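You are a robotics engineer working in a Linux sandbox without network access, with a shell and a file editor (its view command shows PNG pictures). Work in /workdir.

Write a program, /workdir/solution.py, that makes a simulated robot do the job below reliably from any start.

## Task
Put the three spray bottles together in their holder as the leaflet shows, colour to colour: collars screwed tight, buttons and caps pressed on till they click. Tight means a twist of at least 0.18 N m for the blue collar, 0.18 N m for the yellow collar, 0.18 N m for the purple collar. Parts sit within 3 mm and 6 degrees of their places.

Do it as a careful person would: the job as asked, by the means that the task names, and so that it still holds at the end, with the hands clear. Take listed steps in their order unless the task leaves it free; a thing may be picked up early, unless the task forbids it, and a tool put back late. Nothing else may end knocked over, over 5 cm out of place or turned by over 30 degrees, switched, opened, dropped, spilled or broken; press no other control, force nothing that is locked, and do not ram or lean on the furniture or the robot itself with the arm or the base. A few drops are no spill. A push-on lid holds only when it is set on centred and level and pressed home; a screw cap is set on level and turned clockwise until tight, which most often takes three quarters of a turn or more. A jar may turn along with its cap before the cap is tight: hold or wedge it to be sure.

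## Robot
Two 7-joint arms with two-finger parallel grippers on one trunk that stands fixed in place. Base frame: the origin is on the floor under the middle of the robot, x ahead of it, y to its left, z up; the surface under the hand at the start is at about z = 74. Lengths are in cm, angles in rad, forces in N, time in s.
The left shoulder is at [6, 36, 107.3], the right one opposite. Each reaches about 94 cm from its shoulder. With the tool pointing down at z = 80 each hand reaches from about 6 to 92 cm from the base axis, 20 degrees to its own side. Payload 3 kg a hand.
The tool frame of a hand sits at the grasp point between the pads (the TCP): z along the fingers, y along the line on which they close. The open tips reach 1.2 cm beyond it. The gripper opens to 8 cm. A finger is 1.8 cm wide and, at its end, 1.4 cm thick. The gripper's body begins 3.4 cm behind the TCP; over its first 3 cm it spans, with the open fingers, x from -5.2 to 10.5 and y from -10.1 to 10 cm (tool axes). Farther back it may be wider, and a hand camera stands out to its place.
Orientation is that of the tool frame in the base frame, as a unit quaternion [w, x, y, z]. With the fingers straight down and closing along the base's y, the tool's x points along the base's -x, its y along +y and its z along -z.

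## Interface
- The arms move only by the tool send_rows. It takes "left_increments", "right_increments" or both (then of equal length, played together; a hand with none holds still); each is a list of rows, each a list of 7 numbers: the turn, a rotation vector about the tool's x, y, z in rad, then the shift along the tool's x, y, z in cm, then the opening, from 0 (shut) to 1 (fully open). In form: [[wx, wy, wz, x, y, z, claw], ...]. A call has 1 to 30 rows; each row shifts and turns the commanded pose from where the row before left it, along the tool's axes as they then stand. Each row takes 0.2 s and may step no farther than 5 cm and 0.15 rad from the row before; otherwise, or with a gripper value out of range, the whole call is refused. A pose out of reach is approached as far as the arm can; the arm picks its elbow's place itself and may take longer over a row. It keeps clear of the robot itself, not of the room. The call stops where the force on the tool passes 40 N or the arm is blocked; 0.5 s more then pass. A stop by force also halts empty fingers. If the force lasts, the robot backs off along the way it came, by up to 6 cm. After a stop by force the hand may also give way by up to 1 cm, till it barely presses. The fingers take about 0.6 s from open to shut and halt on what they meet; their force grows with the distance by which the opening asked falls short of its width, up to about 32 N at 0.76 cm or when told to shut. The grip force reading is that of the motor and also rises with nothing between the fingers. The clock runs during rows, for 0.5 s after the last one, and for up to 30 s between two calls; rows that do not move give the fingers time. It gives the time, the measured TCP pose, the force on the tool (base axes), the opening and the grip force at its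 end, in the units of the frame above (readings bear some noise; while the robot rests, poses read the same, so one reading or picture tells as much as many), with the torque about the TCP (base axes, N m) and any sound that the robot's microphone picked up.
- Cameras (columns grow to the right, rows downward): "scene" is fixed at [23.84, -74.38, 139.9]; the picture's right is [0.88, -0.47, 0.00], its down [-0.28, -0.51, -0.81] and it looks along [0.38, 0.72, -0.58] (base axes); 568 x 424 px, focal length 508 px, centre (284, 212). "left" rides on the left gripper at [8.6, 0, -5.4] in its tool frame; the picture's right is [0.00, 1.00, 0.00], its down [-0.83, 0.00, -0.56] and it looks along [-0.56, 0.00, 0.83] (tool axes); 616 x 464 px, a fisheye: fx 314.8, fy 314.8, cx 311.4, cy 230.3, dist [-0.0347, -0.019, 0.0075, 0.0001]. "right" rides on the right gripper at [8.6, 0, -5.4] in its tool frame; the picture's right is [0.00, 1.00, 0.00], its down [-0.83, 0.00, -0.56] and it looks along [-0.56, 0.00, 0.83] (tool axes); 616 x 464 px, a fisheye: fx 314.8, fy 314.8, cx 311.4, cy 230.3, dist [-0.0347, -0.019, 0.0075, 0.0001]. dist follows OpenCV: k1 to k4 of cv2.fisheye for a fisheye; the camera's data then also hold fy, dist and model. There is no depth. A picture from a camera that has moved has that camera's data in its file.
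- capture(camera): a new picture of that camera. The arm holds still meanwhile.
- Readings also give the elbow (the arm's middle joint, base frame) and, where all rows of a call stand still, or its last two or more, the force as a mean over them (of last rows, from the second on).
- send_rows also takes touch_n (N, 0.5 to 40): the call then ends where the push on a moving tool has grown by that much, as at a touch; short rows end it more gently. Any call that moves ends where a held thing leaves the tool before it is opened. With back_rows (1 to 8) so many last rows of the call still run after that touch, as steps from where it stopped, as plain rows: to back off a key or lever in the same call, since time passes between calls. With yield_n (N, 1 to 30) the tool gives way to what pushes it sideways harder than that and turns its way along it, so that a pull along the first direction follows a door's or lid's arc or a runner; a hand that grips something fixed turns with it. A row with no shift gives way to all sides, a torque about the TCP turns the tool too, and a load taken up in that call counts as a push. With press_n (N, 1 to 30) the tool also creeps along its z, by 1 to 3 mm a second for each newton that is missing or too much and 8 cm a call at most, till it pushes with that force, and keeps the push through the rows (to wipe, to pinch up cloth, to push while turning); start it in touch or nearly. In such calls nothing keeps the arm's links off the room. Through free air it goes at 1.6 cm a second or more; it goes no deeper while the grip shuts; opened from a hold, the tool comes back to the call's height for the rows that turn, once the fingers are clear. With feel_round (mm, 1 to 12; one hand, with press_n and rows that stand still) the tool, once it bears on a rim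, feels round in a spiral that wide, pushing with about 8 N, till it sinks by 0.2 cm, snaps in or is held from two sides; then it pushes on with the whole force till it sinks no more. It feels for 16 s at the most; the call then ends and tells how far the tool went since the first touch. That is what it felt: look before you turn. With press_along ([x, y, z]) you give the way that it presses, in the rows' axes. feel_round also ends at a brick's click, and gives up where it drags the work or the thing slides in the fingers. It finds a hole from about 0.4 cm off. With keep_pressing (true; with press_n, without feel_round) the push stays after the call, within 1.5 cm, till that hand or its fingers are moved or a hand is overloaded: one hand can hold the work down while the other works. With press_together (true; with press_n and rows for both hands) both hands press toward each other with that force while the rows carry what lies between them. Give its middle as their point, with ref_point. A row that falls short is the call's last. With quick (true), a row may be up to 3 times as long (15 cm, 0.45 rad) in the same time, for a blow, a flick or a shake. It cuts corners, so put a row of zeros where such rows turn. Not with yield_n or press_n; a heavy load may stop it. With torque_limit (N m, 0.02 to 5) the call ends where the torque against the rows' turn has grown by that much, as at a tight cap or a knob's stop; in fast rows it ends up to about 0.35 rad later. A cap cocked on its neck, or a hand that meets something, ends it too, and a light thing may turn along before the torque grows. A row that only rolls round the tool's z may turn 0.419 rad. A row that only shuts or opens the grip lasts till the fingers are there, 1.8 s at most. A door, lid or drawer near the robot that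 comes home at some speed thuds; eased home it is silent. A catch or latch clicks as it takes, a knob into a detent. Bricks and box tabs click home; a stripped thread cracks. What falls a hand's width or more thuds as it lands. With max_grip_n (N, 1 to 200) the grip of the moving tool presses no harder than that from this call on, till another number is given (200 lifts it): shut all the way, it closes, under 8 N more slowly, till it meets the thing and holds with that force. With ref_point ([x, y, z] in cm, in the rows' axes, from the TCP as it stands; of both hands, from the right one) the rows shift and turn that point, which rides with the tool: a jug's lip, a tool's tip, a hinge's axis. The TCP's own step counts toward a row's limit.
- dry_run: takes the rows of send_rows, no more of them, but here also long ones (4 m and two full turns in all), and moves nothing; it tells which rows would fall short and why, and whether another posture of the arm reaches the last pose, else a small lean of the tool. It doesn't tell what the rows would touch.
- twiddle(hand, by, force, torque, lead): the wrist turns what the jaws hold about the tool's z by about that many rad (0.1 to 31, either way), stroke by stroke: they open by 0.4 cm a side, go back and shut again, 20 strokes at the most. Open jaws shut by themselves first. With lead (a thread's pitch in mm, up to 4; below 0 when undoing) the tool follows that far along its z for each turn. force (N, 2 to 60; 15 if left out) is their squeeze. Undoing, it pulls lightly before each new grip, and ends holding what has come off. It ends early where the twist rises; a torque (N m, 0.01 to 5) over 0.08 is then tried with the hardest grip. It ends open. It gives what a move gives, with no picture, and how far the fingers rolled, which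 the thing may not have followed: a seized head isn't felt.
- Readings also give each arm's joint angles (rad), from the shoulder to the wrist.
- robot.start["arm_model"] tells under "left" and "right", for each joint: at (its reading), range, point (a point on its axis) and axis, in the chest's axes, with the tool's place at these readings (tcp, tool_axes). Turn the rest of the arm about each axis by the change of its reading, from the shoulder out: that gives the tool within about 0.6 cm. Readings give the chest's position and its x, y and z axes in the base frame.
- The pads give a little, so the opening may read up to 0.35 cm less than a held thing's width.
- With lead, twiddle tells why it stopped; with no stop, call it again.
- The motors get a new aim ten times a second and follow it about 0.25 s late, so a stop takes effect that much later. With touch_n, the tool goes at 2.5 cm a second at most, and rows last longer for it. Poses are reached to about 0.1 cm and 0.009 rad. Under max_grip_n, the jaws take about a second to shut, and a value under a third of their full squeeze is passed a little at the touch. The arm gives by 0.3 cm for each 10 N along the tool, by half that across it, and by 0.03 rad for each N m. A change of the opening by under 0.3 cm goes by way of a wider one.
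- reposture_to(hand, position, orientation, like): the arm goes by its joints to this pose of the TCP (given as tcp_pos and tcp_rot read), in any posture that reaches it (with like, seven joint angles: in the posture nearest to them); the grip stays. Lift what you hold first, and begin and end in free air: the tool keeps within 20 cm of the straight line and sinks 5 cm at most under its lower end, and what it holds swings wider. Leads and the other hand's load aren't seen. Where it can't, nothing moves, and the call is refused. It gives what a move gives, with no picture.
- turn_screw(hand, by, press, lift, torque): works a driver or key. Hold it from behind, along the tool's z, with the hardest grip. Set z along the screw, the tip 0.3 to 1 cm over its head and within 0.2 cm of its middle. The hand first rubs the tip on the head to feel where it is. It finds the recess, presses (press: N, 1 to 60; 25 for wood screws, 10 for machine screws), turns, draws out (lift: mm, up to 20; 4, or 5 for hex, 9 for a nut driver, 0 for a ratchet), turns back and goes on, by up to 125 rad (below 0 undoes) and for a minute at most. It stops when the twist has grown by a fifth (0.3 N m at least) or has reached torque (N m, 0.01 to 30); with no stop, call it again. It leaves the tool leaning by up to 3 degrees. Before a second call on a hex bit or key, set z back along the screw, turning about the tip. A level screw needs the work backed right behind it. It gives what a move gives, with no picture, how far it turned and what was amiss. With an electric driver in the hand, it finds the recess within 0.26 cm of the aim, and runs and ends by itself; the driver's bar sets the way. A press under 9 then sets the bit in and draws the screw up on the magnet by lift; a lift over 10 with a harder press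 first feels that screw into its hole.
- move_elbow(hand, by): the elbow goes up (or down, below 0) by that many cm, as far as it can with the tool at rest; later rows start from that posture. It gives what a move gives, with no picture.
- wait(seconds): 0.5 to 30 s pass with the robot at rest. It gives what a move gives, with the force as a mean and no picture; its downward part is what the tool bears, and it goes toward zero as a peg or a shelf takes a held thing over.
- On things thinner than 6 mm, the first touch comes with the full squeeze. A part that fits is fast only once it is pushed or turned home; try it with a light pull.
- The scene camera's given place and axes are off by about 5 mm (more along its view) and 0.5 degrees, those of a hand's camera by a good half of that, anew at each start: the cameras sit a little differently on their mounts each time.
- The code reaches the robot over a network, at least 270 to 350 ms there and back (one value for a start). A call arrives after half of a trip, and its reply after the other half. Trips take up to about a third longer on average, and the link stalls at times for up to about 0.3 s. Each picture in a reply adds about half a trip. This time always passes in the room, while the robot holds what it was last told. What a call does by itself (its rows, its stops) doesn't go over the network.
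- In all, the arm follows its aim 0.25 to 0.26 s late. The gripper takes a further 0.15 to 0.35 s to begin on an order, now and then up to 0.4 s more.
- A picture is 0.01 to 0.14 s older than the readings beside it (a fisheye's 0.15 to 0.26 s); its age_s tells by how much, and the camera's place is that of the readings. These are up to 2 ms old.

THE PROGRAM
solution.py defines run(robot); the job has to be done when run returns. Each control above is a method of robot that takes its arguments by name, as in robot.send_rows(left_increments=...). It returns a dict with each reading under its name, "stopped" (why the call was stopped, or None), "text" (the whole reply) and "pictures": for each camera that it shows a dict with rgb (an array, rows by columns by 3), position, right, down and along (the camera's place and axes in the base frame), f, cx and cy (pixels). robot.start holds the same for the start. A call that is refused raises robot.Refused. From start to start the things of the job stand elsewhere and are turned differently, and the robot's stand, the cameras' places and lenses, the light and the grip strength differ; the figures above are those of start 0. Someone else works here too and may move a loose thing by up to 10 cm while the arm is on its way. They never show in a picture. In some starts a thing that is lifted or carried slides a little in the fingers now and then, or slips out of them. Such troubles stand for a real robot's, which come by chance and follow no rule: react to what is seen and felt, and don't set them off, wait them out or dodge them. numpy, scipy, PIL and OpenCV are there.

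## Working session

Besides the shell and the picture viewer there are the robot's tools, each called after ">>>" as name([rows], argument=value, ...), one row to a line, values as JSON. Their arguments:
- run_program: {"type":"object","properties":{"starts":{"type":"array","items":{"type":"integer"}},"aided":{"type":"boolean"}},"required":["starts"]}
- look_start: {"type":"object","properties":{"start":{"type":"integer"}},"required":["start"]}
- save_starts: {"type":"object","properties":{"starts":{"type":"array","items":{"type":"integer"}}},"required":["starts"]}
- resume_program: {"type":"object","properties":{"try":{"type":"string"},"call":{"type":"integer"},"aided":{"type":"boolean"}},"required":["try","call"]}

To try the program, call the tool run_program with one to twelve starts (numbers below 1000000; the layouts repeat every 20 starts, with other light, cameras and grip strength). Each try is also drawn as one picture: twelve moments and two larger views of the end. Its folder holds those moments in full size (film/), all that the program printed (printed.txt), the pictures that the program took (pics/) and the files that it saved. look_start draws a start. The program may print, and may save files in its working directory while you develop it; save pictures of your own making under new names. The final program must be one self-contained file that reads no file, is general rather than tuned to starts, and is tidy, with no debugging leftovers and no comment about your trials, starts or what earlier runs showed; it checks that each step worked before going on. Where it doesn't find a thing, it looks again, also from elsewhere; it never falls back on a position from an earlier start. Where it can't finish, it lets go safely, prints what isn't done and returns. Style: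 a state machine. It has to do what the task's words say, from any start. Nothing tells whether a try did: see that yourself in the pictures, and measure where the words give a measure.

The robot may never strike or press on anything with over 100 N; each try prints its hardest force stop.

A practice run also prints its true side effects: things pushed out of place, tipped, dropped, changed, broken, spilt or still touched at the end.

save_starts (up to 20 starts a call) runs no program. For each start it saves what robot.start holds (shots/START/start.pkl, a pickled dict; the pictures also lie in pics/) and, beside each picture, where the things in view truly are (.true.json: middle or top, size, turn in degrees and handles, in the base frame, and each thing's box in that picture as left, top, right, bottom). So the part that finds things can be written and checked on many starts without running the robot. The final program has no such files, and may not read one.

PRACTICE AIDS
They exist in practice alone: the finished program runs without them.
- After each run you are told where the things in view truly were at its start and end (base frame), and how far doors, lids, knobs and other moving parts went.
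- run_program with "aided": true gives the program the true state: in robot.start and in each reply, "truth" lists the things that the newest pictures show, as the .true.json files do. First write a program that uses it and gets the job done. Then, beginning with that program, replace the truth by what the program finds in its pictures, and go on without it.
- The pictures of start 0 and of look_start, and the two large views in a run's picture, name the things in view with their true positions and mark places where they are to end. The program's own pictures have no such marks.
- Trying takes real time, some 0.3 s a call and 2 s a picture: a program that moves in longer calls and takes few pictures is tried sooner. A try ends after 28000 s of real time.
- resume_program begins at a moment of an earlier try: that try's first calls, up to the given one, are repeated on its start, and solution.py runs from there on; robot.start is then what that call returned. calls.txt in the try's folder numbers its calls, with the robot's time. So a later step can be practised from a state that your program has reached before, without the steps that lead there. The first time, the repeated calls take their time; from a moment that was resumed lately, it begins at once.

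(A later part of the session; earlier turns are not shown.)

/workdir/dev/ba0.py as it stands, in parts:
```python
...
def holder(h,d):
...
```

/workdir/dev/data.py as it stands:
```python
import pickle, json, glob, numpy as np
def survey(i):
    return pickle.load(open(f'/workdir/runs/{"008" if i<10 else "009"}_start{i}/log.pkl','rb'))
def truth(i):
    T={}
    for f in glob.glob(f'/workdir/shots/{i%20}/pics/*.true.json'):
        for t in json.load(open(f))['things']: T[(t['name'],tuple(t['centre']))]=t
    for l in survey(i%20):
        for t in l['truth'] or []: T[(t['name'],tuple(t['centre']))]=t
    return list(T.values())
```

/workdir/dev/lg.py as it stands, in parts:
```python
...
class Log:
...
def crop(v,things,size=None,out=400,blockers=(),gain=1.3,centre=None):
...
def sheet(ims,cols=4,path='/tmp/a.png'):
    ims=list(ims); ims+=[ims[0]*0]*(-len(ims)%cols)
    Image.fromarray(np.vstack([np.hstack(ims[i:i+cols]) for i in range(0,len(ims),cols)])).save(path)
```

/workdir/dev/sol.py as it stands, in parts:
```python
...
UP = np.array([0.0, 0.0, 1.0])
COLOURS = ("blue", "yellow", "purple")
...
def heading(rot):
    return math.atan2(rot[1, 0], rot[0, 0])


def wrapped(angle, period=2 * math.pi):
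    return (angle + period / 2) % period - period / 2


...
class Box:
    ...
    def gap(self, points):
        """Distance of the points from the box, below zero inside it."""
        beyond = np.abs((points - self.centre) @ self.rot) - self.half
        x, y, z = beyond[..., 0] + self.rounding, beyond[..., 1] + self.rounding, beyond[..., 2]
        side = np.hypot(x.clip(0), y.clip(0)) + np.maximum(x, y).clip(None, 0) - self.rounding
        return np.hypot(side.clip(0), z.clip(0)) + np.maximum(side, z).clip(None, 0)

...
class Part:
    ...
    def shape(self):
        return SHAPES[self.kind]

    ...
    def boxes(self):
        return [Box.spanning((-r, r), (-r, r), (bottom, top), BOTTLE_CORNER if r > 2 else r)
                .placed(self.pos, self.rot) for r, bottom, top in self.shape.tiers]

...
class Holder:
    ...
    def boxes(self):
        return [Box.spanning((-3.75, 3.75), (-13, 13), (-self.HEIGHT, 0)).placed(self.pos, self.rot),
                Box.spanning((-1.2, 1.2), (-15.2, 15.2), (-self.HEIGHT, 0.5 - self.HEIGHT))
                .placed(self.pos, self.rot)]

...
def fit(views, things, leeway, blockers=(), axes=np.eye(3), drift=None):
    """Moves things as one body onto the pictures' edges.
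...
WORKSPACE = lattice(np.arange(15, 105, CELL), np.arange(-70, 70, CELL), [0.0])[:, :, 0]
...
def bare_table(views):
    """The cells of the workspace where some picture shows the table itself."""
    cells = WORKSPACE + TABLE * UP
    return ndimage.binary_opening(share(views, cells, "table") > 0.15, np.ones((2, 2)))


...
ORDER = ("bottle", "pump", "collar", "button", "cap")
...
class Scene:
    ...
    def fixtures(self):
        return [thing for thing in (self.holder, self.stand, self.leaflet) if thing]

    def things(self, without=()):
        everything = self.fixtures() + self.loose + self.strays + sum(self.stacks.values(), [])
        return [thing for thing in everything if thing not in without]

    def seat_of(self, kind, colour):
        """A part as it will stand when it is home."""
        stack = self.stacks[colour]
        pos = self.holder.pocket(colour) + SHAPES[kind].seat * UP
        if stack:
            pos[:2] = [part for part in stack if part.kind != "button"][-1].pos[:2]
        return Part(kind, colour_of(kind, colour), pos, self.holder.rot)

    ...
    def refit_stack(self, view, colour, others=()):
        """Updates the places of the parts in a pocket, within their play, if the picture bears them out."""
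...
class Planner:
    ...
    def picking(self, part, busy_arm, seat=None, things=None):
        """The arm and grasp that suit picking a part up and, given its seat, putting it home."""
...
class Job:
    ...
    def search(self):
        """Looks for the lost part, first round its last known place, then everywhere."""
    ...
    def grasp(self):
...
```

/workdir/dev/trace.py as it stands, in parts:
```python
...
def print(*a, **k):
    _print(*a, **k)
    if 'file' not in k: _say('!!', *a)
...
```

```bash
cd /workdir; sed -n 657,727p runs/025_start108/trace.txt | cut -c1-230; python3 - <<'E'
import sys; sys.path.insert(0,'dev')
from lg import *
L=Log('025_start108')
for i in range(len(L)-12,len(L)):
    t=L.L[i]['truth']
    print(i,L.L[i]['tag'],[(x['name'],x['centre'],x['foot_top_z'],x['tilt']) for x in t if 'yellow' in x['name'] and ('cap' in x['name'] or 'bottle' in x['name'] or 'collar' in x['name'])])
E
```

```text
CHOOSE [('cap', 'yellow')] cpu 58
   fetching yellow cap [ 29.64 -39.4   74.  ] cost 1.99 right yaw -0.19 pitch 0.5 home True at [ 29.64 -39.4   76.88]
APPROACH [('cap', 'yellow')] cpu 58
   r378 t=902.0 n=1 p=[49.02  6.57 92.48] y=0.98 pt=0.00 w=4.15 f=[ 0.8  0.2 -0.1] mz=-0.01 q35=0.2,-0.1
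   r379 t=906.2 n=17 p=[ 29.62 -39.55  83.98] y=-0.19 pt=0.50 w=4.15 f=[0.  0.6 0.2] mz=0.02 q35=-0.2,-0.0
   look #98 call 380 TRUE [29.7, -39.4, 75.8] foot 74.0 yaw 123.0 tilt 0
   resight [ 29.77 -39.43  74.  ] off [ 0.13 -0.03  0.  ] tilt 0.00 sup [0.79]
GRASP [('cap', 'yellow')] cpu 58
   r381 t=910.2 n=8 p=[ 29.81 -39.32  77.11] y=-0.19 pt=0.50 w=4.15 f=[-0.6 -0.5 -0.9] mz=0.01 q35=-0.2,0.1 touch_n=4
   r382 t=911.1 n=1 p=[ 29.85 -39.46  76.87] y=-0.18 pt=0.50 w=4.15 f=[-0.4  0.6  0.3] mz=-0.01 q35=-0.2,0.1 touch_n=4
   r383 t=913.2 n=2 p=[ 29.83 -39.43  76.89] y=-0.18 pt=0.50 w=2.97 f=[0.  0.7 0.3] mz=0.01 q35=-0.2,0.1
CARRY [('cap', 'yellow')] cpu 58
   r384 t=914.6 n=2 p=[ 29.73 -39.37  79.89] y=-0.18 pt=0.50 w=2.97 f=[0.1 0.3 0.3] mz=0.01 q35=-0.2,0.0
   r385 t=921.5 n=30 p=[ 43.5  -13.03  88.83] y=0.50 pt=0.51 w=2.97 f=[-0.5 -0.5 -0.6] mz=0.02 q35=0.2,-0.0
   r386 t=924.8 n=13 p=[49.18 -2.15 92.22] y=0.78 pt=0.50 w=2.97 f=[ 0.   0.5 -0.3] mz=0.03 q35=0.2,-0.1
SEAT [('cap', 'yellow')] cpu 58
   look #99 call 387 TRUE [49.0, -2.3, 91.2] foot 89.3 yaw 179.0 tilt 1 DIN [0.17 0.11 0.06]
   held [49.13 -2.23 89.37] tilt 0.008 off [-0.06  0.01  0.  ] sup 0.78
   held [49.13 -2.23 89.37] tilt 0.008 off [-0.06  0.01  0.  ] sup 0.78
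   sight_seat [48.88 -2.01 84.5 ] err [-0.25  0.22 -4.87]
   r388 t=928.0 n=5 p=[48.84 -1.98 88.26] y=0.78 pt=0.51 w=2.97 f=[-0.2  0.1 -0.7] mz=-0.01 q35=0.2,-0.1 touch_n=4
   look #100 call 389 TRUE [48.7, -2.1, 87.2] foot 85.4 yaw 179.0 tilt 1 DIN [0.07 0.11 0.07]
   held [48.78 -2.11 85.43] tilt 0.006 off [-0.06  0.01 -0.  ] sup 0.83
   sight_seat [48.88 -2.01 84.5 ] err [ 0.1   0.1  -0.93]
   r390 t=929.7 n=1 p=[48.94 -1.91 88.29] y=0.78 pt=0.50 w=2.96 f=[-0.9 -0.5 -0.1] mz=0.0 q35=0.2,-0.1 touch_n=4
   align home 87.33
   r391 t=931.7 n=7 p=[49.01 -1.89 87.44] y=0.78 pt=0.50 w=2.96 f=[-0.1 -1.1 -1.4] mz=-0.05 q35=0.2,-0.1 touch_n=8 heard: snap TOUCH
RELEASE [('cap', 'yellow')] cpu 59
   r392 t=933.3 n=2 p=[49.   -1.88 87.49] y=0.78 pt=0.50 w=4.08 f=[0.4 0.4 0. ] mz=0.0 q35=0.2,-0.1
   r393 t=934.7 n=3 p=[49.03 -1.92 91.54] y=0.78 pt=0.50 w=4.08 f=[-0.5  0.2 -0.1] mz=-0.01 q35=0.2,-0.1
   look #101 call 394 TRUE [48.8, -2.0, 86.4] foot 84.5 yaw 178.0 tilt 0
   top_sits False yellow cap rise 0.28 tilt 0.029 sup 0.89
   r395 t=936.5 n=1 p=[49.02 -1.95 93.99] y=0.78 pt=0.50 w=4.08 f=[ 0.5  0.3 -0.6] mz=-0.01 q35=0.2,-0.1
   r396 t=937.9 n=3 p=[49.7  -1.   94.11] y=0.87 pt=0.30 w=7.98 f=[ 0.   0.1 -0.4] mz=0.02 q35=0.2,-0.1
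   look #102 call 397 TRUE [48.8, -2.0, 86.4] foot 84.5 yaw 178.0 tilt 0
   top_sits False yellow cap rise 0.26 tilt 0.026 sup 0.85
   r398 t=941.9 n=13 p=[48.04 -0.9  93.98] y=2.26 pt=0.30 w=7.98 f=[ 0.7  0.3 -0.2] mz=0.02 q35=0.3,-0.5
   look #103 call 399 TRUE [48.8, -2.0, 86.4] foot 84.5 yaw 178.0 tilt 0
   top_sits False yellow cap rise 0.25 tilt 0.031 sup 0.86
CHOOSE [('cap', 'purple')] cpu 59
   fetching purple cap [ 38.94 -13.3   74.  ] cost 0.01 right yaw 0.98 pitch 0.0 home True at [ 38.94 -13.3   76.6 ]
APPROACH [('cap', 'purple')] cpu 59
   r400 t=946.1 n=14 p=[ 38.95 -13.37  83.6 ] y=0.98 pt=0.00 w=4.18 f=[-0.8 -0.3  0.2] mz=0.02 q35=0.3,-0.1
   look #104 call 401 TRUE [38.9, -13.3, 75.8] foot 74.0 yaw -101.0 tilt 0
   resight [ 38.98 -13.28  74.  ] off [0.04 0.02 0.  ] tilt 0.00 sup [0.92]
GRASP [('cap', 'purple')] cpu 60
   r402 t=950.2 n=8 p=[ 39.04 -13.27  76.85] y=0.98 pt=0.00 w=4.18 f=[0.4 0.1 0.4] mz=-0.03 q35=0.1,-0.3 touch_n=4
   r403 t=951.2 n=1 p=[ 38.97 -13.23  76.58] y=0.97 pt=-0.00 w=4.18 f=[ 0.5 -0.2 -0.5] mz=-0.01 q35=0.1,-0.3 touch_n=4
   r404 t=952.8 n=2 p=[ 38.99 -13.26  76.58] y=0.97 pt=0.00 w=3.02 f=[ 0.7  0.5 -0.1] mz=0.02 q35=0.1,-0.3
CARRY [('cap', 'purple')] cpu 60
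   r405 t=954.0 n=2 p=[ 38.94 -13.35  79.61] y=0.97 pt=-0.00 w=3.02 f=[ 0.3 -0.5  0.2] mz=-0.02 q35=0.2,-0.2
   r406 t=958.4 n=18 p=[ 48.89 -10.46  91.91] y=0.98 pt=0.00 w=3.02 f=[0.  0.1 0. ] mz=0.02 q35=0.3,-0.0
SEAT [('cap', 'purple')] cpu 60
   look #105 call 407 TRUE [48.8, -10.5, 91.2] foot 89.3 yaw -101.0 tilt 1 DIN [ 0.07  0.15 -0.06]
   held [ 48.93 -10.47  89.35] tilt 0.003 off [-0.03  0.04  0.  ] sup 0.74
   held [ 48.93 -10.47  89.35] tilt 0.003 off [-0.03  0.04  0.  ] sup 0.74
   sight_seat [ 48.89 -10.47  84.5 ] err [-0.04  0.01 -4.85]
   r408 t=961.6 n=5 p=[ 48.86 -10.42  87.96] y=0.99 pt=0.00 w=3.02 f=[ 0.2  0.2 -0.1] mz=-0.01 q35=0.2,-0.1 touch_n=4
   look #106 call 409 TRUE [48.8, -10.5, 87.3] foot 85.4 yaw -101.0 tilt 1 DIN [ 0.05  0.12 -0.08]
   held [ 48.9  -10.49  85.42] tilt 0.001 off [-0.03  0.03  0.  ] sup 0.75
   sight_seat [ 48.93 -10.46  84.5 ] err [ 0.03  0.02 -0.92]
   align home 87.04
   r410 t=964.4 n=7 p=[ 48.94 -10.4   87.22] y=0.98 pt=0.00 w=3.02 f=[-0.2 -0.2  0.8] mz=0.01 q35=0.2,-0.1 touch_n=8 TOUCH
   r411 t=966.4 n=6 p=[ 48.94 -10.38  87.09] y=0.98 pt=0.00 w=3.02 f=[-2.3 -1.5 12.4] mz=-0.02 q35=0.2,-0.1 press_n=12 heard: snap
RELEASE [('cap', 'purple')] cpu 60
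   r412 t=968.6 n=2 p=[ 48.92 -10.39  87.1 ] y=0.98 pt=0.00 w=4.12 f=[-0.2 -0.5 -0.2] mz=0.01 q35=0.2,-0.1
   r413 t=970.0 n=3 p=[ 48.88 -10.45  90.61] y=0.98 pt=0.00 w=4.12 f=[ 0.3 -0.8 -0.1] mz=0.01 q35=0.3,-0.1
   look #107 call 414 TRUE [48.8, -10.5, 86.4] foot 84.5 yaw -101.0 tilt 0
   top_sits True purple cap rise -0.00 tilt 0.027 sup 0.80
CHOOSE [] cpu 60
FINISH [] cpu 60
96 seat [('yellow bottle', [48.8, -2.0, 79.4], [74.8, 84.0], 0), ('yellow collar', [48.8, -2.0, 83.9], [82.8, 85.1], 0), ('yellow cap', [29.7, -39.4, 75.8], [74.0, 77.7], 0)]
97 release [('yellow bottle', [48.8, -2.0, 79.4], [74.8, 84.0], 0), ('yellow collar', [48.8, -2.0, 83.9], [82.8, 85.1], 0), ('yellow cap', [29.7, -39.4, 75.8], [74.0, 77.7], 0)]
98 approach [('yellow bottle', [48.8, -2.0, 79.4], [74.8, 84.0], 0), ('yellow collar', [48.8, -2.0, 83.9], [82.8, 85.1], 0), ('yellow cap', [29.7, -39.4, 75.8], [74.0, 77.7], 0)]
99 seat [('yellow bottle', [48.8, -2.0, 79.4], [74.8, 84.0], 0), ('yellow collar', [48.8, -2.0, 83.9], [82.8, 85.1], 0), ('yellow cap', [49.0, -2.3, 91.2], [89.3, 93.1], 1)]
100 seat [('yellow bottle', [48.8, -2.0, 79.4], [74.8, 84.0], 0), ('yellow collar', [48.8, -2.0, 83.9], [82.8, 85.1], 0), ('yellow cap', [48.7, -2.1, 87.2], [85.4, 89.1], 1)]
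101 release [('yellow bottle', [48.8, -2.0, 79.4], [74.8, 84.0], 0), ('yellow collar', [48.8, -2.0, 83.9], [82.8, 85.1], 0), ('yellow cap', [48.8, -2.0, 86.4], [84.5, 88.2], 0)]
102 release [('yellow bottle', [48.8, -2.0, 79.4], [74.8, 84.0], 0), ('yellow collar', [48.8, -2.0, 83.9], [82.8, 85.1], 0), ('yellow cap', [48.8, -2.0, 86.4], [84.5, 88.2], 0)]
103 release [('yellow bottle', [48.8, -2.0, 79.4], [74.8, 84.0], 0), ('yellow collar', [48.8, -2.0, 83.9], [82.8, 85.1], 0), ('yellow cap', [48.8, -2.0, 86.4], [84.5, 88.2], 0)]
104 approach [('yellow bottle', [48.8, -2.0, 79.4], [74.8, 84.0], 0), ('yellow collar', [48.8, -2.0, 83.9], [82.8, 85.1], 0), ('yellow cap', [48.8, -2.0, 86.4], [84.5, 88.2], 0)]
105 seat [('yellow bottle', [48.8, -2.0, 79.4], [74.8, 84.0], 0), ('yellow collar', [48.8, -2.0, 83.9], [82.8, 85.1], 0), ('yellow cap', [48.8, -2.0, 86.4], [84.5, 88.2], 0)]
106 seat [('yellow bottle', [48.8, -2.0, 79.4], [74.8, 84.0], 0), ('yellow collar', [48.8, -2.0, 83.9], [82.8, 85.1], 0), ('yellow cap', [48.8, -2.0, 86.4], [84.5, 88.2], 0)]
107 release [('yellow bottle', [48.8, -2.0, 79.4], [74.8, 84.0], 0), ('yellow collar', [48.8, -2.0, 83.9], [82.8, 85.1], 0), ('yellow cap', [48.8, -2.0, 86.4], [84.5, 88.2], 0)]
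```

```bash
cd /workdir; cat > /tmp/t5.py <<'E'
import sys; sys.path.insert(0,'dev')
from lg import *
L=Log('025_start108'); ims=[]
for i in (101,102,103):
    v=L[i]; sc=v.scene; st=sc.stacks['yellow']
    print([ (str(p),p.pos) for p in st])
    top=st[-1:]
    ims.append(crop(v,top,size=60,out=360,centre=top[0].middle))
    sc.refit_stack(v,'yellow'); top=sc.stacks['yellow'][-1:]
    print(' refit',top[0].pos)
    (seen,),s=fit([v],top,(0.05,0.05,0.3,0.03,0.03,0),sc.things(without=top)); print(seen.pos,s)
    (still,),s0=fit([v],top,(0.05,0.05,0.02,0.01,0.01,0),sc.things(without=top)); print(' still',still.pos,s0)
    ims.append(crop(v,[seen],size=60,out=360,centre=top[0].middle))
    ims.append(crop(v,[],size=60,out=360,centre=top[0].middle))
sheet(ims,3)
E
python3 /tmp/t5.py
```

```text
[('yellow bottle', array([48.85, -1.97, 74.8 ])), ('pump', array([49.03, -1.81, 84.  ])), ('yellow collar', array([48.88, -2.01, 82.8 ])), ('button', array([48.8 , -2.03, 85.83])), ('yellow cap', array([48.88, -2.01, 84.5 ]))]
 refit [48.92 -1.95 84.5 ]
[48.88 -1.98 84.78] 0.8888888888888888
 still [48.91 -1.95 84.51] 0.75
[('yellow bottle', array([48.88, -1.91, 74.8 ])), ('pump', array([49.03, -1.81, 84.  ])), ('yellow collar', array([48.9 , -1.96, 82.8 ])), ('button', array([48.84, -1.97, 85.83])), ('yellow cap', array([48.92, -1.94, 84.5 ]))]
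 refit [48.93 -1.97 84.5 ]
[48.89 -2.01 84.76] 0.8472222222222222
 still [48.93 -1.98 84.51] 0.7534246575342466
[('yellow bottle', array([48.89, -1.94, 74.8 ])), ('pump', array([49.03, -1.84, 84.  ])), ('yellow collar', array([48.89, -1.98, 82.8 ])), ('button', array([48.84, -2.  , 85.83])), ('yellow cap', array([48.93, -1.97, 84.5 ]))]
 refit [48.9  -1.96 84.5 ]
[48.9  -1.98 84.75] 0.875
 still [48.89 -1.95 84.5 ] 0.875
```

View /tmp/a.png

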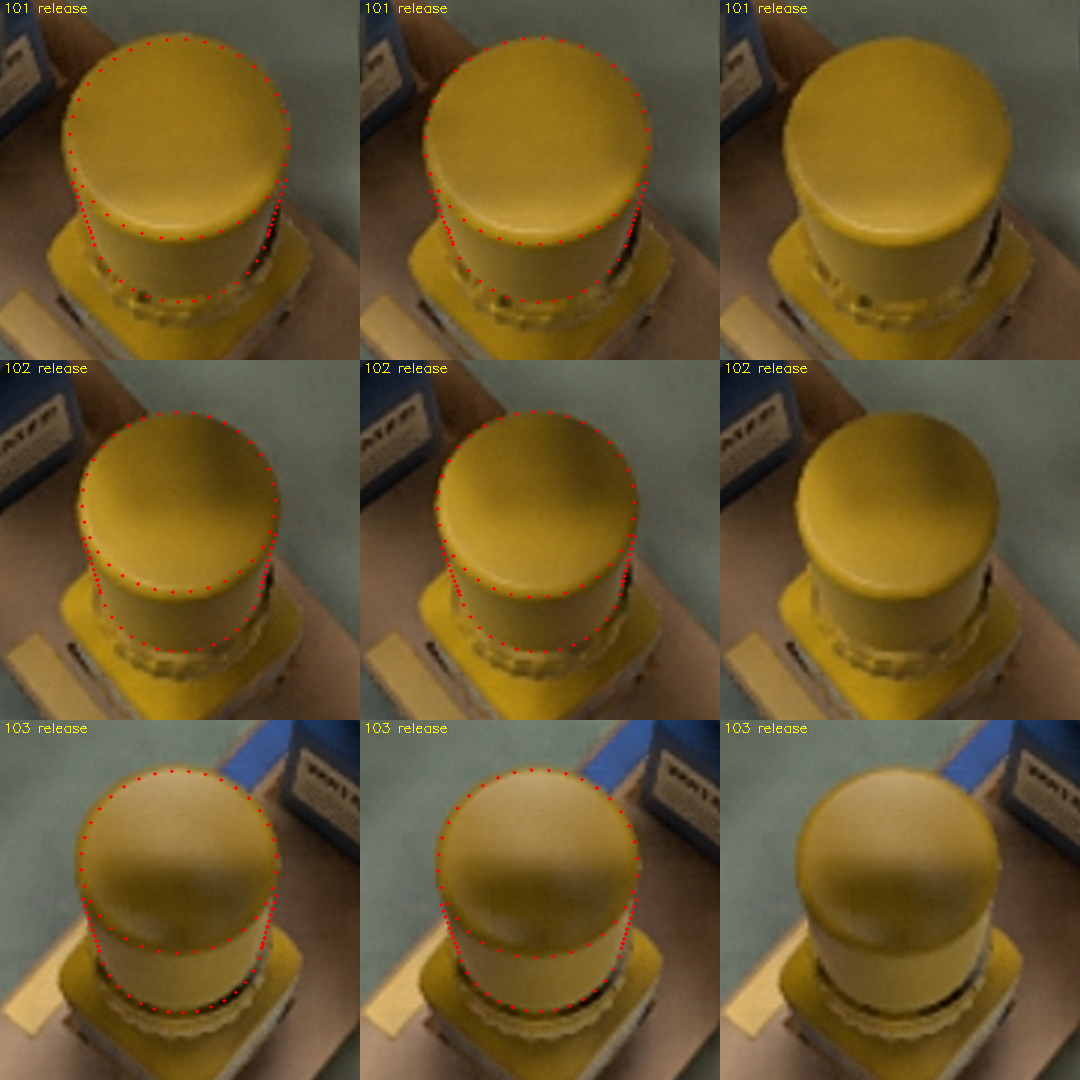

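```bash
cd /workdir; python3 - <<'E'
import re,glob,numpy as np,collections
d=collections.defaultdict(list)
for f in glob.glob('runs/02[2-5]_*/trace.txt'):
    for l in open(f):
        m=re.search(r'top_sits (\w+) (?:(\w+) )?(bottle|pump|collar|button|cap) rise (\S+) tilt (\S+) sup (\S+)',l)
        if m: d[m[3],m[2] if m[3]=='cap' else '', m[3]=='collar' and float(m[4])>0.3].append([float(x) for x in m.groups()[3:]])
for k,v in sorted(d.items()):
    v=np.array(v); print(k,len(v),'rise',np.percentile(v[:,0],[0,5,50,95,100]).round(2),'tilt',np.percentile(v[:,1],[50,95,100]).round(3),'sup',np.percentile(v[:,2],[0,5,50]).round(2))
E
grep -h -A1 "touch_n=8" runs/02[45]_*/trace.txt | grep -c snap
```

```text
('bottle', '', False) 75 rise [-0.05 -0.04  0.    0.04  0.06] tilt [0.002 0.005 0.007] sup [0.89 0.89 0.95]
('button', '', False) 75 rise [-0.34 -0.05 -0.01  0.03  0.29] tilt [0.015 0.026 0.029] sup [0.38 0.77 0.87]
('cap', 'blue', False) 25 rise [-0.05 -0.03  0.01  0.05  0.11] tilt [0.012 0.033 0.034] sup [0.13 0.33 0.84]
('cap', 'purple', False) 22 rise [-0.04 -0.03  0.02  0.05  0.08] tilt [0.02  0.031 0.039] sup [0.68 0.68 0.84]
('cap', 'yellow', False) 26 rise [-0.05 -0.03  0.02  0.26  0.28] tilt [0.018 0.029 0.031] sup [0.74 0.76 0.84]
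('collar', '', False) 73 rise [-0.06 -0.03 -0.01  0.02  0.03] tilt [0.006 0.01  0.015] sup [0.7  0.79 0.86]
('collar', '', True) 73 rise [0.56 0.58 0.61 0.63 0.64] tilt [0.005 0.009 0.011] sup [0.77 0.83 0.88]
('pump', '', False) 75 rise [-0.06 -0.04 -0.01  0.06  0.19] tilt [0.009 0.017 0.022] sup [0.55 0.68 0.83]
124
```

```bash
cd /workdir; grep -n "MOVED" runs/025_start119/trace.txt | cut -c1-250; cat > /tmp/t6.py <<'E'
import sys,time; sys.path.insert(0,'/workdir/dev')
from lg import *
class A(Arm):
    def __init__(s,name,cam):
        s.name=name; s.side=1 if name=='left' else -1; s.shoulder=np.array([6.0,36.0*s.side,107.3]); s.camera=cam
L=Log('025_start119'); arms={n:A(n,c) for n,c in L.cams.items()}
first=[i for i in range(len(L)) if L.L[i]['tag']=='approach'][0]
last=[i for i in range(len(L)) if L.L[i]['tag']=='search' and L[i].job['steps'][0][0]=='button'][0]
for i in (first,last):
    v=L[i]; sc=v.scene; pl=Planner(sc,list(arms.values()))
    print(i,sc.stand.pos,heading(sc.stand.rot),sc.holder.pos,sc.leaflet.pos,[(str(p),p.pos[:2]) for p in sc.loose+sc.strays])
    b=[p for p in sc.loose+sc.strays if p.kind=='button' and abs(p.pos[0]-49.6)<1][0]
    stacks=[sc.seat_of(k,c) for k in ORDER[:4] for c in COLOURS]
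    for name,th in (('fix+stacks',sc.fixtures()+stacks),('all',None)):
        p=pl.picking(b,None,things=th); print(name,p.cost,p.grasp and (p.arm.name,p.grasp.yaw,p.grasp.pitch,p.grasp.pos))
E
python3 /tmp/t6.py
```

```text
16 [ 56.  -21.5  83.7] 0.31500000000000006 [43.79 -1.98 77.19] [68.  -3.5 74. ] [('blue bottle', array([50.03, -2.51])), ('yellow bottle', array([33.16, -3.04])), ('purple bottle', array([40.94, 39.43])), ('pump', array([ 57.92, -26.94])), ('pump', array([ 56.29, -21.69])), ('pump', array([ 54.69, -16.45])), ('blue collar', array([55.37,  4.34])), ('yellow collar', array([35.63, 25.77])), ('purple collar', array([31.72,  5.71])), ('button', array([49.58, -9.2 ])), ('button', array([ 31.47, -35.57])), ('button', array([ 35.69, -34.41])), ('blue cap', array([ 35.83, -12.74])), ('yellow cap', array([37.89,  5.19])), ('purple cap', array([ 45.12, -24.73]))]
fix+stacks inf None
all inf None
71 [ 56.  -21.5  83.7] 0.31500000000000006 [43.79 -1.98 77.19] [68.  -3.5 74. ] [('blue cap', array([ 35.83, -12.74])), ('yellow cap', array([37.89,  5.19])), ('purple cap', array([ 45.12, -24.73])), ('button', array([49.58, -9.2 ]))]
fix+stacks inf None
all inf None
```

View /workdir/runs/025_start119/film.png

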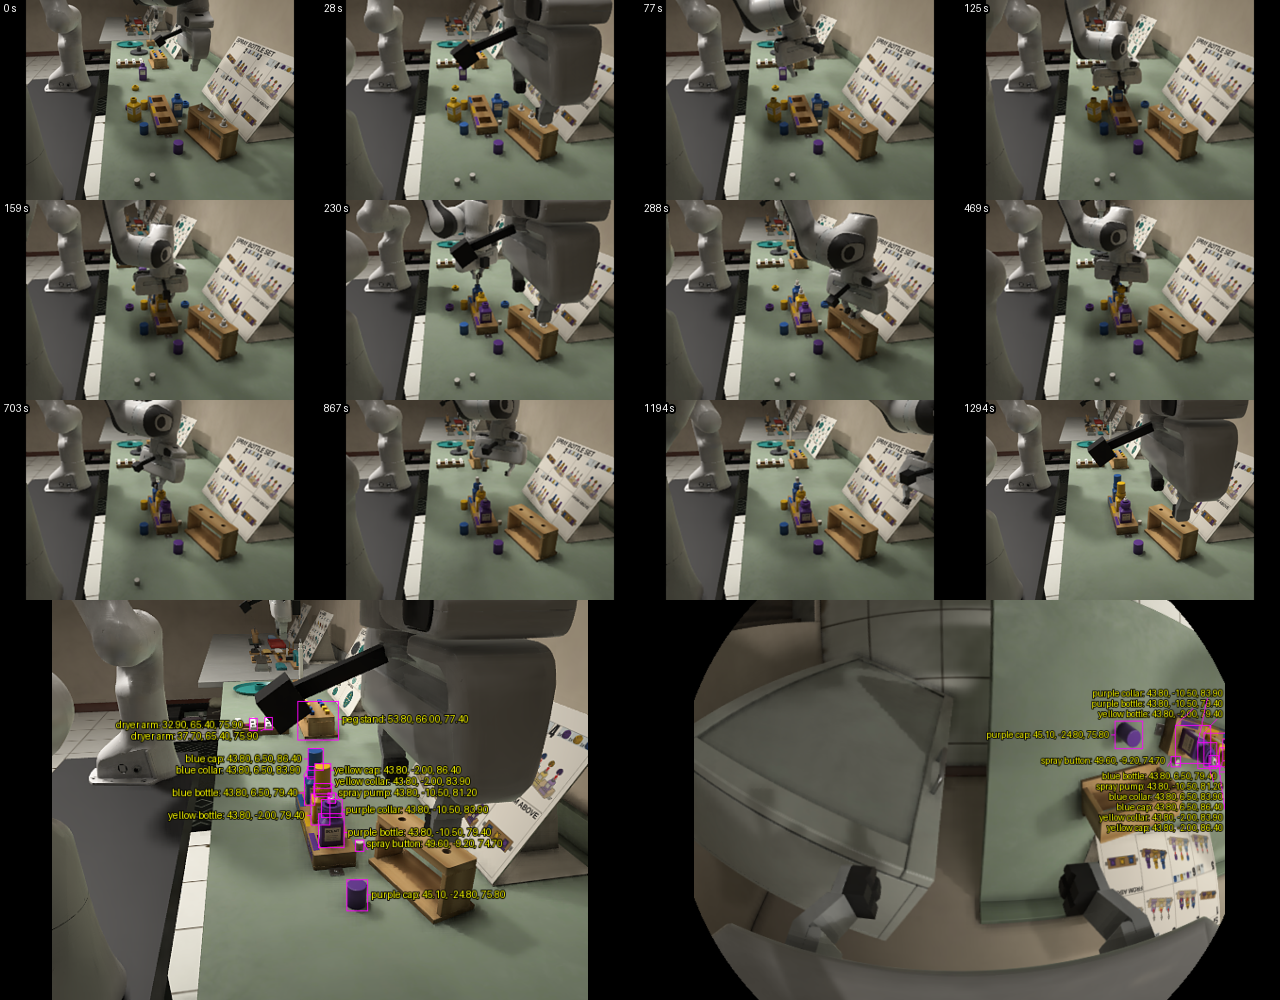

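```bash
cd /workdir; ls -d runs/*start19 runs/*start39 runs/*start119 2>/dev/null; for r in runs/*start19 runs/*start39; do echo $r; grep -E "clearing|fetching button|no room" $r/trace.txt | cut -c1-170; done; grep -h "clearing" runs/02[1-5]*/trace.txt | grep -v None | cut -c1-150; cat dev/scenes.py | head -60
```

```text
runs/009_start19
runs/020_start39
runs/025_start119
runs/009_start19
runs/020_start39
   clearing None
   clearing button [49.6  -9.21 74.  ] cost 6.95 left yaw -3.14 pitch 0.35 home False at [49.6  -9.21 75.64]
   clearing None
   clearing None
   fetching button [51.07 26.04 74.  ] cost 0.32 left yaw -0.59 pitch 0.0 home True at [51.07 26.04 75.4 ]
   fetching button [ 35.73 -34.43  74.  ] cost 1.18 right yaw -0.00 pitch 0.2 home True at [ 35.73 -34.43  75.55]
   fetching button [ 31.5  -35.57  74.  ] cost 1.30 right yaw -0.00 pitch 0.5 home True at [ 31.5  -35.57  75.68]
   clearing button [ 38.34 -18.64  74.  ] cost 2.40 left yaw -0.00 pitch 0.0 home False at [ 38.34 -18.64  75.4 ]
   clearing blue cap [43.47 -2.41 74.  ] cost 2.43 right yaw -0.00 pitch 0.0 home False at [43.47 -2.41 76.6 ]
   clearing button [53.51 -4.65 74.  ] cost 6.79 right yaw 3.14 pitch 0.0 home False at [54.11 -4.65 75.4 ]
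   clearing button [39.01 -4.92 74.  ] cost 6.18 right yaw -0.00 pitch 0.0 home False at [38.41 -4.92 75.4 ]
   clearing yellow collar [53.01 -2.07 74.  ] cost 0.82 right yaw -0.00 pitch 0.0 home False at [53.01 -2.07 75.5 ]
import sys; sys.path.insert(0,'/workdir/dev')
from lg import *
import data, os
def views(i):
    S=data.survey(i); cams={}; V=[]
    for l in S:
        if l['cam'] not in('left','right'): continue
        c=cams.setdefault(l['cam'],Camera(l['pic'],l['p'],l['R'])); V.append(View(l['pic'],c,8.0))
    for c in cams.values(): c.learn_table([v for v in V if v.camera is c])
    return V
def scene(i):
    f=f'/tmp/scene{i}.pkl'
    if not os.path.exists(f):
        V=views(i); bare=bare_table(V); pickle.dump((find_holder(V),find_stand(V,Stand.SLOTS),find_leaflet(V,bare),bare),open(f,'wb'))
    sc=Scene(); sc.holder,sc.stand,sc.leaflet,bare=pickle.load(open(f,'rb'))
    for t in data.truth(i):
        n=t['name'].split(); 
        if n[-1] in SHAPES and len(n)==2:
            sc.loose.append(Part(n[1],'white' if n[0]=='spray' else n[0],np.r_[t['centre'][:2],83.7 if n[1]=='pump' else 74],spun(math.radians(t['yaw']))))
    sc.note_doubts(bare); return sc
def planner(sc):
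    class R: start=pickle.load(open('/workdir/shots/0/start.pkl','rb'))
    return Planner(sc,[Arm(R(),'right'),Arm(R(),'left')])
def park(P,pl):
    sc=P.scene; sc.loose.remove(pl.part); held=within(pl.part,pl.grasp.pos,pl.grasp.rot); pl.arm.pose=pl.grasp
    g=P.parking(pl.arm,held); q=carried(held,g.pos,g.rot); sc.loose.append(q); return q
if __name__=='__main__':
    import time
    for i in map(int,sys.argv[1:]):
        sc=scene(i); P=planner(sc); out=[]; t0=time.time(); arm=None; steps=[(k,c) for k in ORDER for c in COLOURS]
        def show(pl): return f'{pl.part} {pl.part.pos[:2].round()} {pl.cost:.1f}'+(f' {pl.arm.name[0]} {pl.grasp.pitch}' if pl.arm else '')
        while steps:
            k,c=steps[0]; seat=sc.seat_of(k,c); parts=[p for p in sc.loose if (p.kind,p.colour)==(k,seat.colour)]
            pl=P.clearing(sc.loose,arm) if k=='bottle' else None
            if pl: q=park(P,pl); out.append(f'CLEAR {show(pl)} -> {q.pos}'); continue
            pl=cheapest(P.picking(p,arm,seat) for p in parts)
            if pl.cost>3.5: out.append(show(pl))
            arm=pl.arm; sc.loose.remove(pl.part); sc.stacks[c].append(seat); steps.pop(0)
        print(i,f'{time.time()-t0:.0f}s','; '.join(out),flush=True)grep: runs/009_start19/trace.txt: No such file or directory
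```

```bash
cd /workdir; cat > /tmp/t7.py <<'E'
import sys; sys.path.insert(0,'dev')
from lg import *
L=Log('025_start119'); ims=[crop(L[i],[],size=310,out=450) for i in (85,86,87)]
sheet(ims,3)
E
python3 /tmp/t7.py
```

```text
(no output)
```

View /tmp/a.png

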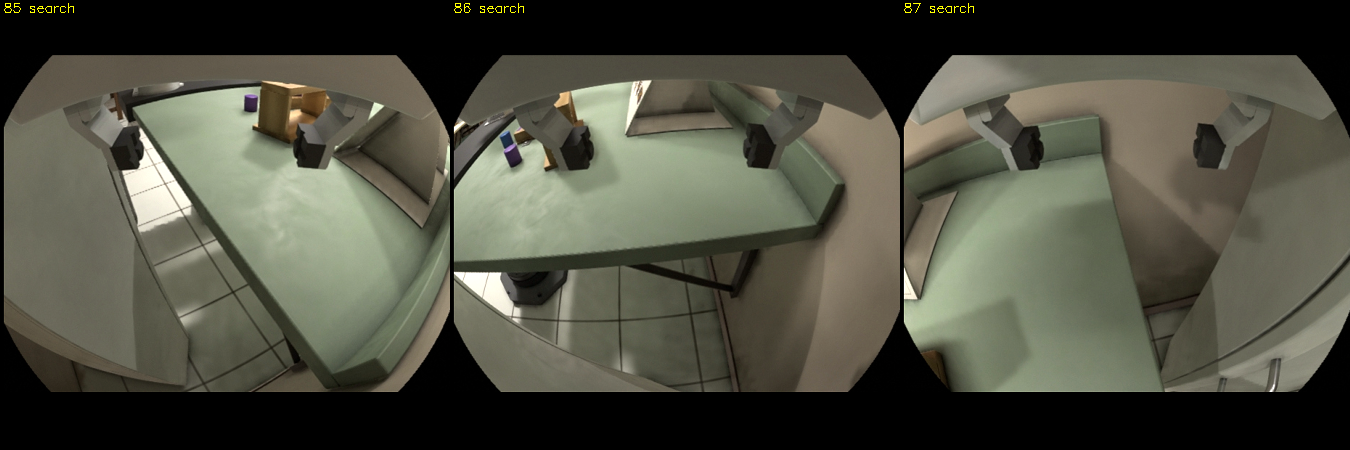

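```bash
cd /workdir; grep "44 N" runs/025_start119/trace.txt | cut -c100-400;  grep -h -i "force" runs/025_start119/printed.txt | head -3; cat > /tmp/t8.py <<'E'
import sys,time; sys.path.insert(0,'/workdir/dev')
from lg import *
import glob
out=[]
for i in range(100,120):
    L=Log(sorted(glob.glob(f'runs/02[45]_start{i}'))[-1][5:])
    first=[k for k in range(len(L)) if L.L[k]['tag']=='approach'][0]
    v=L[first]; sc=v.scene
    V=[L[k] for k in range(first)]
    bare=bare_table(V)
    patches,_=ndimage.label(bare); table=patches==np.bincount(patches[bare]).argmax(); P=WORKSPACE[table]
    pumps=[p for p in sc.loose if p.kind=='pump']; c=np.mean([p.pos for p in pumps],0); d=pumps[-1].pos-pumps[0].pos
    others=[p for p in sc.loose if p.kind!='pump']
    gh=min(sc.holder.boxes()[0].gap(p.pos+UP)-p.shape.radius for p in others); gs=min(sc.stand.boxes()[1].gap(p.pos+.5*UP)-p.shape.radius for p in others)
    gl=min(sc.leaflet.boxes()[1].gap(p.pos)-p.shape.radius for p in others)
    gp=min(np.linalg.norm(a.pos-b.pos)-a.shape.radius-b.shape.radius for a,b in itertools.combinations(others,2))
    X=np.array([p.pos for p in others])
    print(i,'H',sc.holder.pos[:2].round(),'S',sc.stand.pos[:2],f'{heading(sc.stand.rot):.2f}','dS',(c-sc.stand.pos)[:2],f'{wrapped(math.atan2(-d[0],d[1])-heading(sc.stand.rot),math.pi):.3f} len {np.linalg.norm(d):.2f}','L',sc.leaflet.pos[:2],f'{heading(sc.leaflet.rot):.2f}',
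      'tab x',P[:,0].min(),P[:,0].max(),'y',P[:,1].min(),P[:,1].max(),'parts',X.min(0)[:2].round(),X.max(0)[:2].round(),f'gaps {gh:.1f} {gs:.1f} {gl:.1f} {gp:.1f}')
    out.append((i,L.L[first]['job']['scene'],bare,{n:dict(c.__dict__) for n,c in L.cams.items()}))
pickle.dump(out,open('/tmp/layouts.pkl','wb'))
E
python3 /tmp/t8.py
```

```text
2,-0.0 stopped in row 12 (right hand): the force on the tool passed its limit at 44 N (the readings are from after th
100 H [59. -7.] S [ 73.5 -38.5] 0.28 dS [0.06 0.44] 0.020 len 10.97 L [84.5 -8.5] 0.10 tab x 35.0 104.5 y -53.0 69.5 parts [ 43. -32.] [79. 30.] gaps 0.4 2.6 5.7 3.5
101 H [44. -7.] S [ 43.5 -40.5] 0.32 dS [-0.1   0.54] 0.002 len 11.01 L [ 64.  -11.5] 0.08 tab x 16.5 100.0 y -60.0 69.5 parts [ 27. -36.] [60. 36.] gaps 1.3 5.9 4.8 4.3
102 H [44. -7.] S [ 50. -36.] 0.07 dS [ 0.06 -0.18] 0.009 len 11.01 L [ 67. -11.] -0.18 tab x 20.5 100.0 y -60.0 69.5 parts [ 30. -40.] [65. 38.] gaps 1.5 4.7 9.2 4.9
103 H [ 44. -12.] S [ 50.5 -36.5] 0.21 dS [ 0.06 -0.15] 0.017 len 10.98 L [ 69. -19.] 0.05 tab x 20.0 100.0 y -66.0 69.5 parts [ 25. -53.] [61. 11.] gaps 2.1 3.0 6.7 5.7
104 H [ 54. -12.] S [ 70.  -42.5] 0.00 dS [ 0.08 -0.11] 0.016 len 11.01 L [79.  -6.5] 0.08 tab x 28.5 104.5 y -62.5 69.5 parts [ 36. -50.] [72. 33.] gaps 2.6 13.7 5.4 3.1
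105 H [ 49. -12.] S [ 51. -41.] 0.60 dS [0.16 0.1 ] -0.003 len 10.98 L [ 72.5 -17.5] 0.03 tab x 26.0 104.5 y -64.5 69.5 parts [ 32. -42.] [66. 18.] gaps 0.9 10.8 5.8 2.5
106 H [ 54. -12.] S [ 55.  -44.5] 0.07 dS [-0.13  0.02] -0.013 len 10.99 L [74.   1.5] -0.10 tab x 25.5 104.5 y -58.5 69.5 parts [ 38. -43.] [64. 26.] gaps 1.0 2.8 5.8 2.9
107 H [ 44. -12.] S [ 61. -40.] 0.00 dS [ 0.08 -0.32] 0.032 len 11.01 L [ 68.  -15.5] 0.03 tab x 19.5 100.5 y -65.5 69.5 parts [ 27. -44.] [59. 53.] gaps 0.9 10.8 6.5 4.7
108 H [49. -2.] S [ 50.  -29.5] -0.39 dS [ 0.47 -0.02] 0.003 len 11.01 L [72.5 -5. ] -0.03 tab x 16.5 104.5 y -49.5 69.5 parts [ 29. -39.] [60. 26.] gaps 4.6 2.4 10.7 4.1
109 H [44.  3.] S [ 55. -29.] 0.42 dS [-0.15  0.25] 0.011 len 11.00 L [67.5  3. ] 0.10 tab x 20.0 100.5 y -53.0 69.5 parts [ 28. -28.] [64. 47.] gaps 1.2 7.3 6.0 4.4
110 H [49. -2.] S [ 58.  -32.5] 0.04 dS [-0.12 -0.31] 0.012 len 11.01 L [66.5  0.5] -0.08 tab x 22.0 104.5 y -52.0 69.5 parts [ 32. -36.] [67. 47.] gaps 0.1 3.3 4.5 3.9
111 H [49. -2.] S [ 46.5 -35.5] -0.42 dS [0.24 0.54] -0.017 len 11.00 L [73.5 -5. ] 0.05 tab x 21.5 104.5 y -59.0 69.5 parts [ 33. -20.] [68. 39.] gaps 0.2 8.1 3.4 5.0
112 H [49. -7.] S [ 54. -35.] 0.07 dS [ 0.13 -0.48] -0.016 len 11.02 L [69.5 -3. ] 0.00 tab x 22.0 104.5 y -56.0 69.5 parts [ 32. -44.] [59. 26.] gaps 0.1 2.7 9.3 3.7
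113 H [54. -7.] S [ 68. -33.] 0.35 dS [ 0.04 -0.31] -0.007 len 11.01 L [ 80.5 -13.5] 0.03 tab x 29.0 104.5 y -54.0 69.5 parts [ 37. -39.] [82. 37.] gaps 1.4 6.9 5.9 4.0
114 H [44.  3.] S [ 58.5 -24.5] -0.35 dS [-0.2   0.26] 0.020 len 10.99 L [70.5 11. ] 0.00 tab x 19.0 100.5 y -53.5 69.5 parts [ 28. -25.] [63. 32.] gaps 1.6 4.1 6.0 4.0
115 H [ 59. -12.] S [ 65.  -46.5] 0.11 dS [0.   0.66] 0.010 len 11.02 L [ 85.5 -14.5] -0.05 tab x 30.5 104.5 y -58.5 69.5 parts [ 48. -54.] [74. 20.] gaps 1.3 5.4 10.0 2.6
116 H [44.  3.] S [ 44.5 -25.5] 0.53 dS [ 0.1 -0.4] -0.003 len 10.99 L [60.5 16.5] -0.20 tab x 20.5 100.5 y -53.5 69.5 parts [ 33. -36.] [72. 45.] gaps 0.4 8.8 8.7 2.3
117 H [59. -2.] S [ 70.  -31.5] 0.00 dS [-0.05  0.32] -0.020 len 11.02 L [ 83.  -12.5] 0.15 tab x 33.5 104.5 y -48.0 69.5 parts [ 43. -32.] [78. 36.] gaps 0.3 4.0 8.4 3.6
118 H [54.  3.] S [ 53.5 -23.5] 0.07 dS [ 0.08 -0.08] 0.017 len 10.99 L [78.   6.5] 0.00 tab x 28.5 104.5 y -46.5 69.5 parts [ 38. -38.] [70. 52.] gaps 1.2 4.3 6.9 3.5
119 H [44. -2.] S [ 56.  -21.5] 0.32 dS [ 0.3 -0.2] -0.017 len 10.97 L [68.  -3.5] 0.00 tab x 19.0 100.0 y -53.5 69.5 parts [ 31. -36.] [55. 39.] gaps 0.4 3.8 10.9 2.9
```

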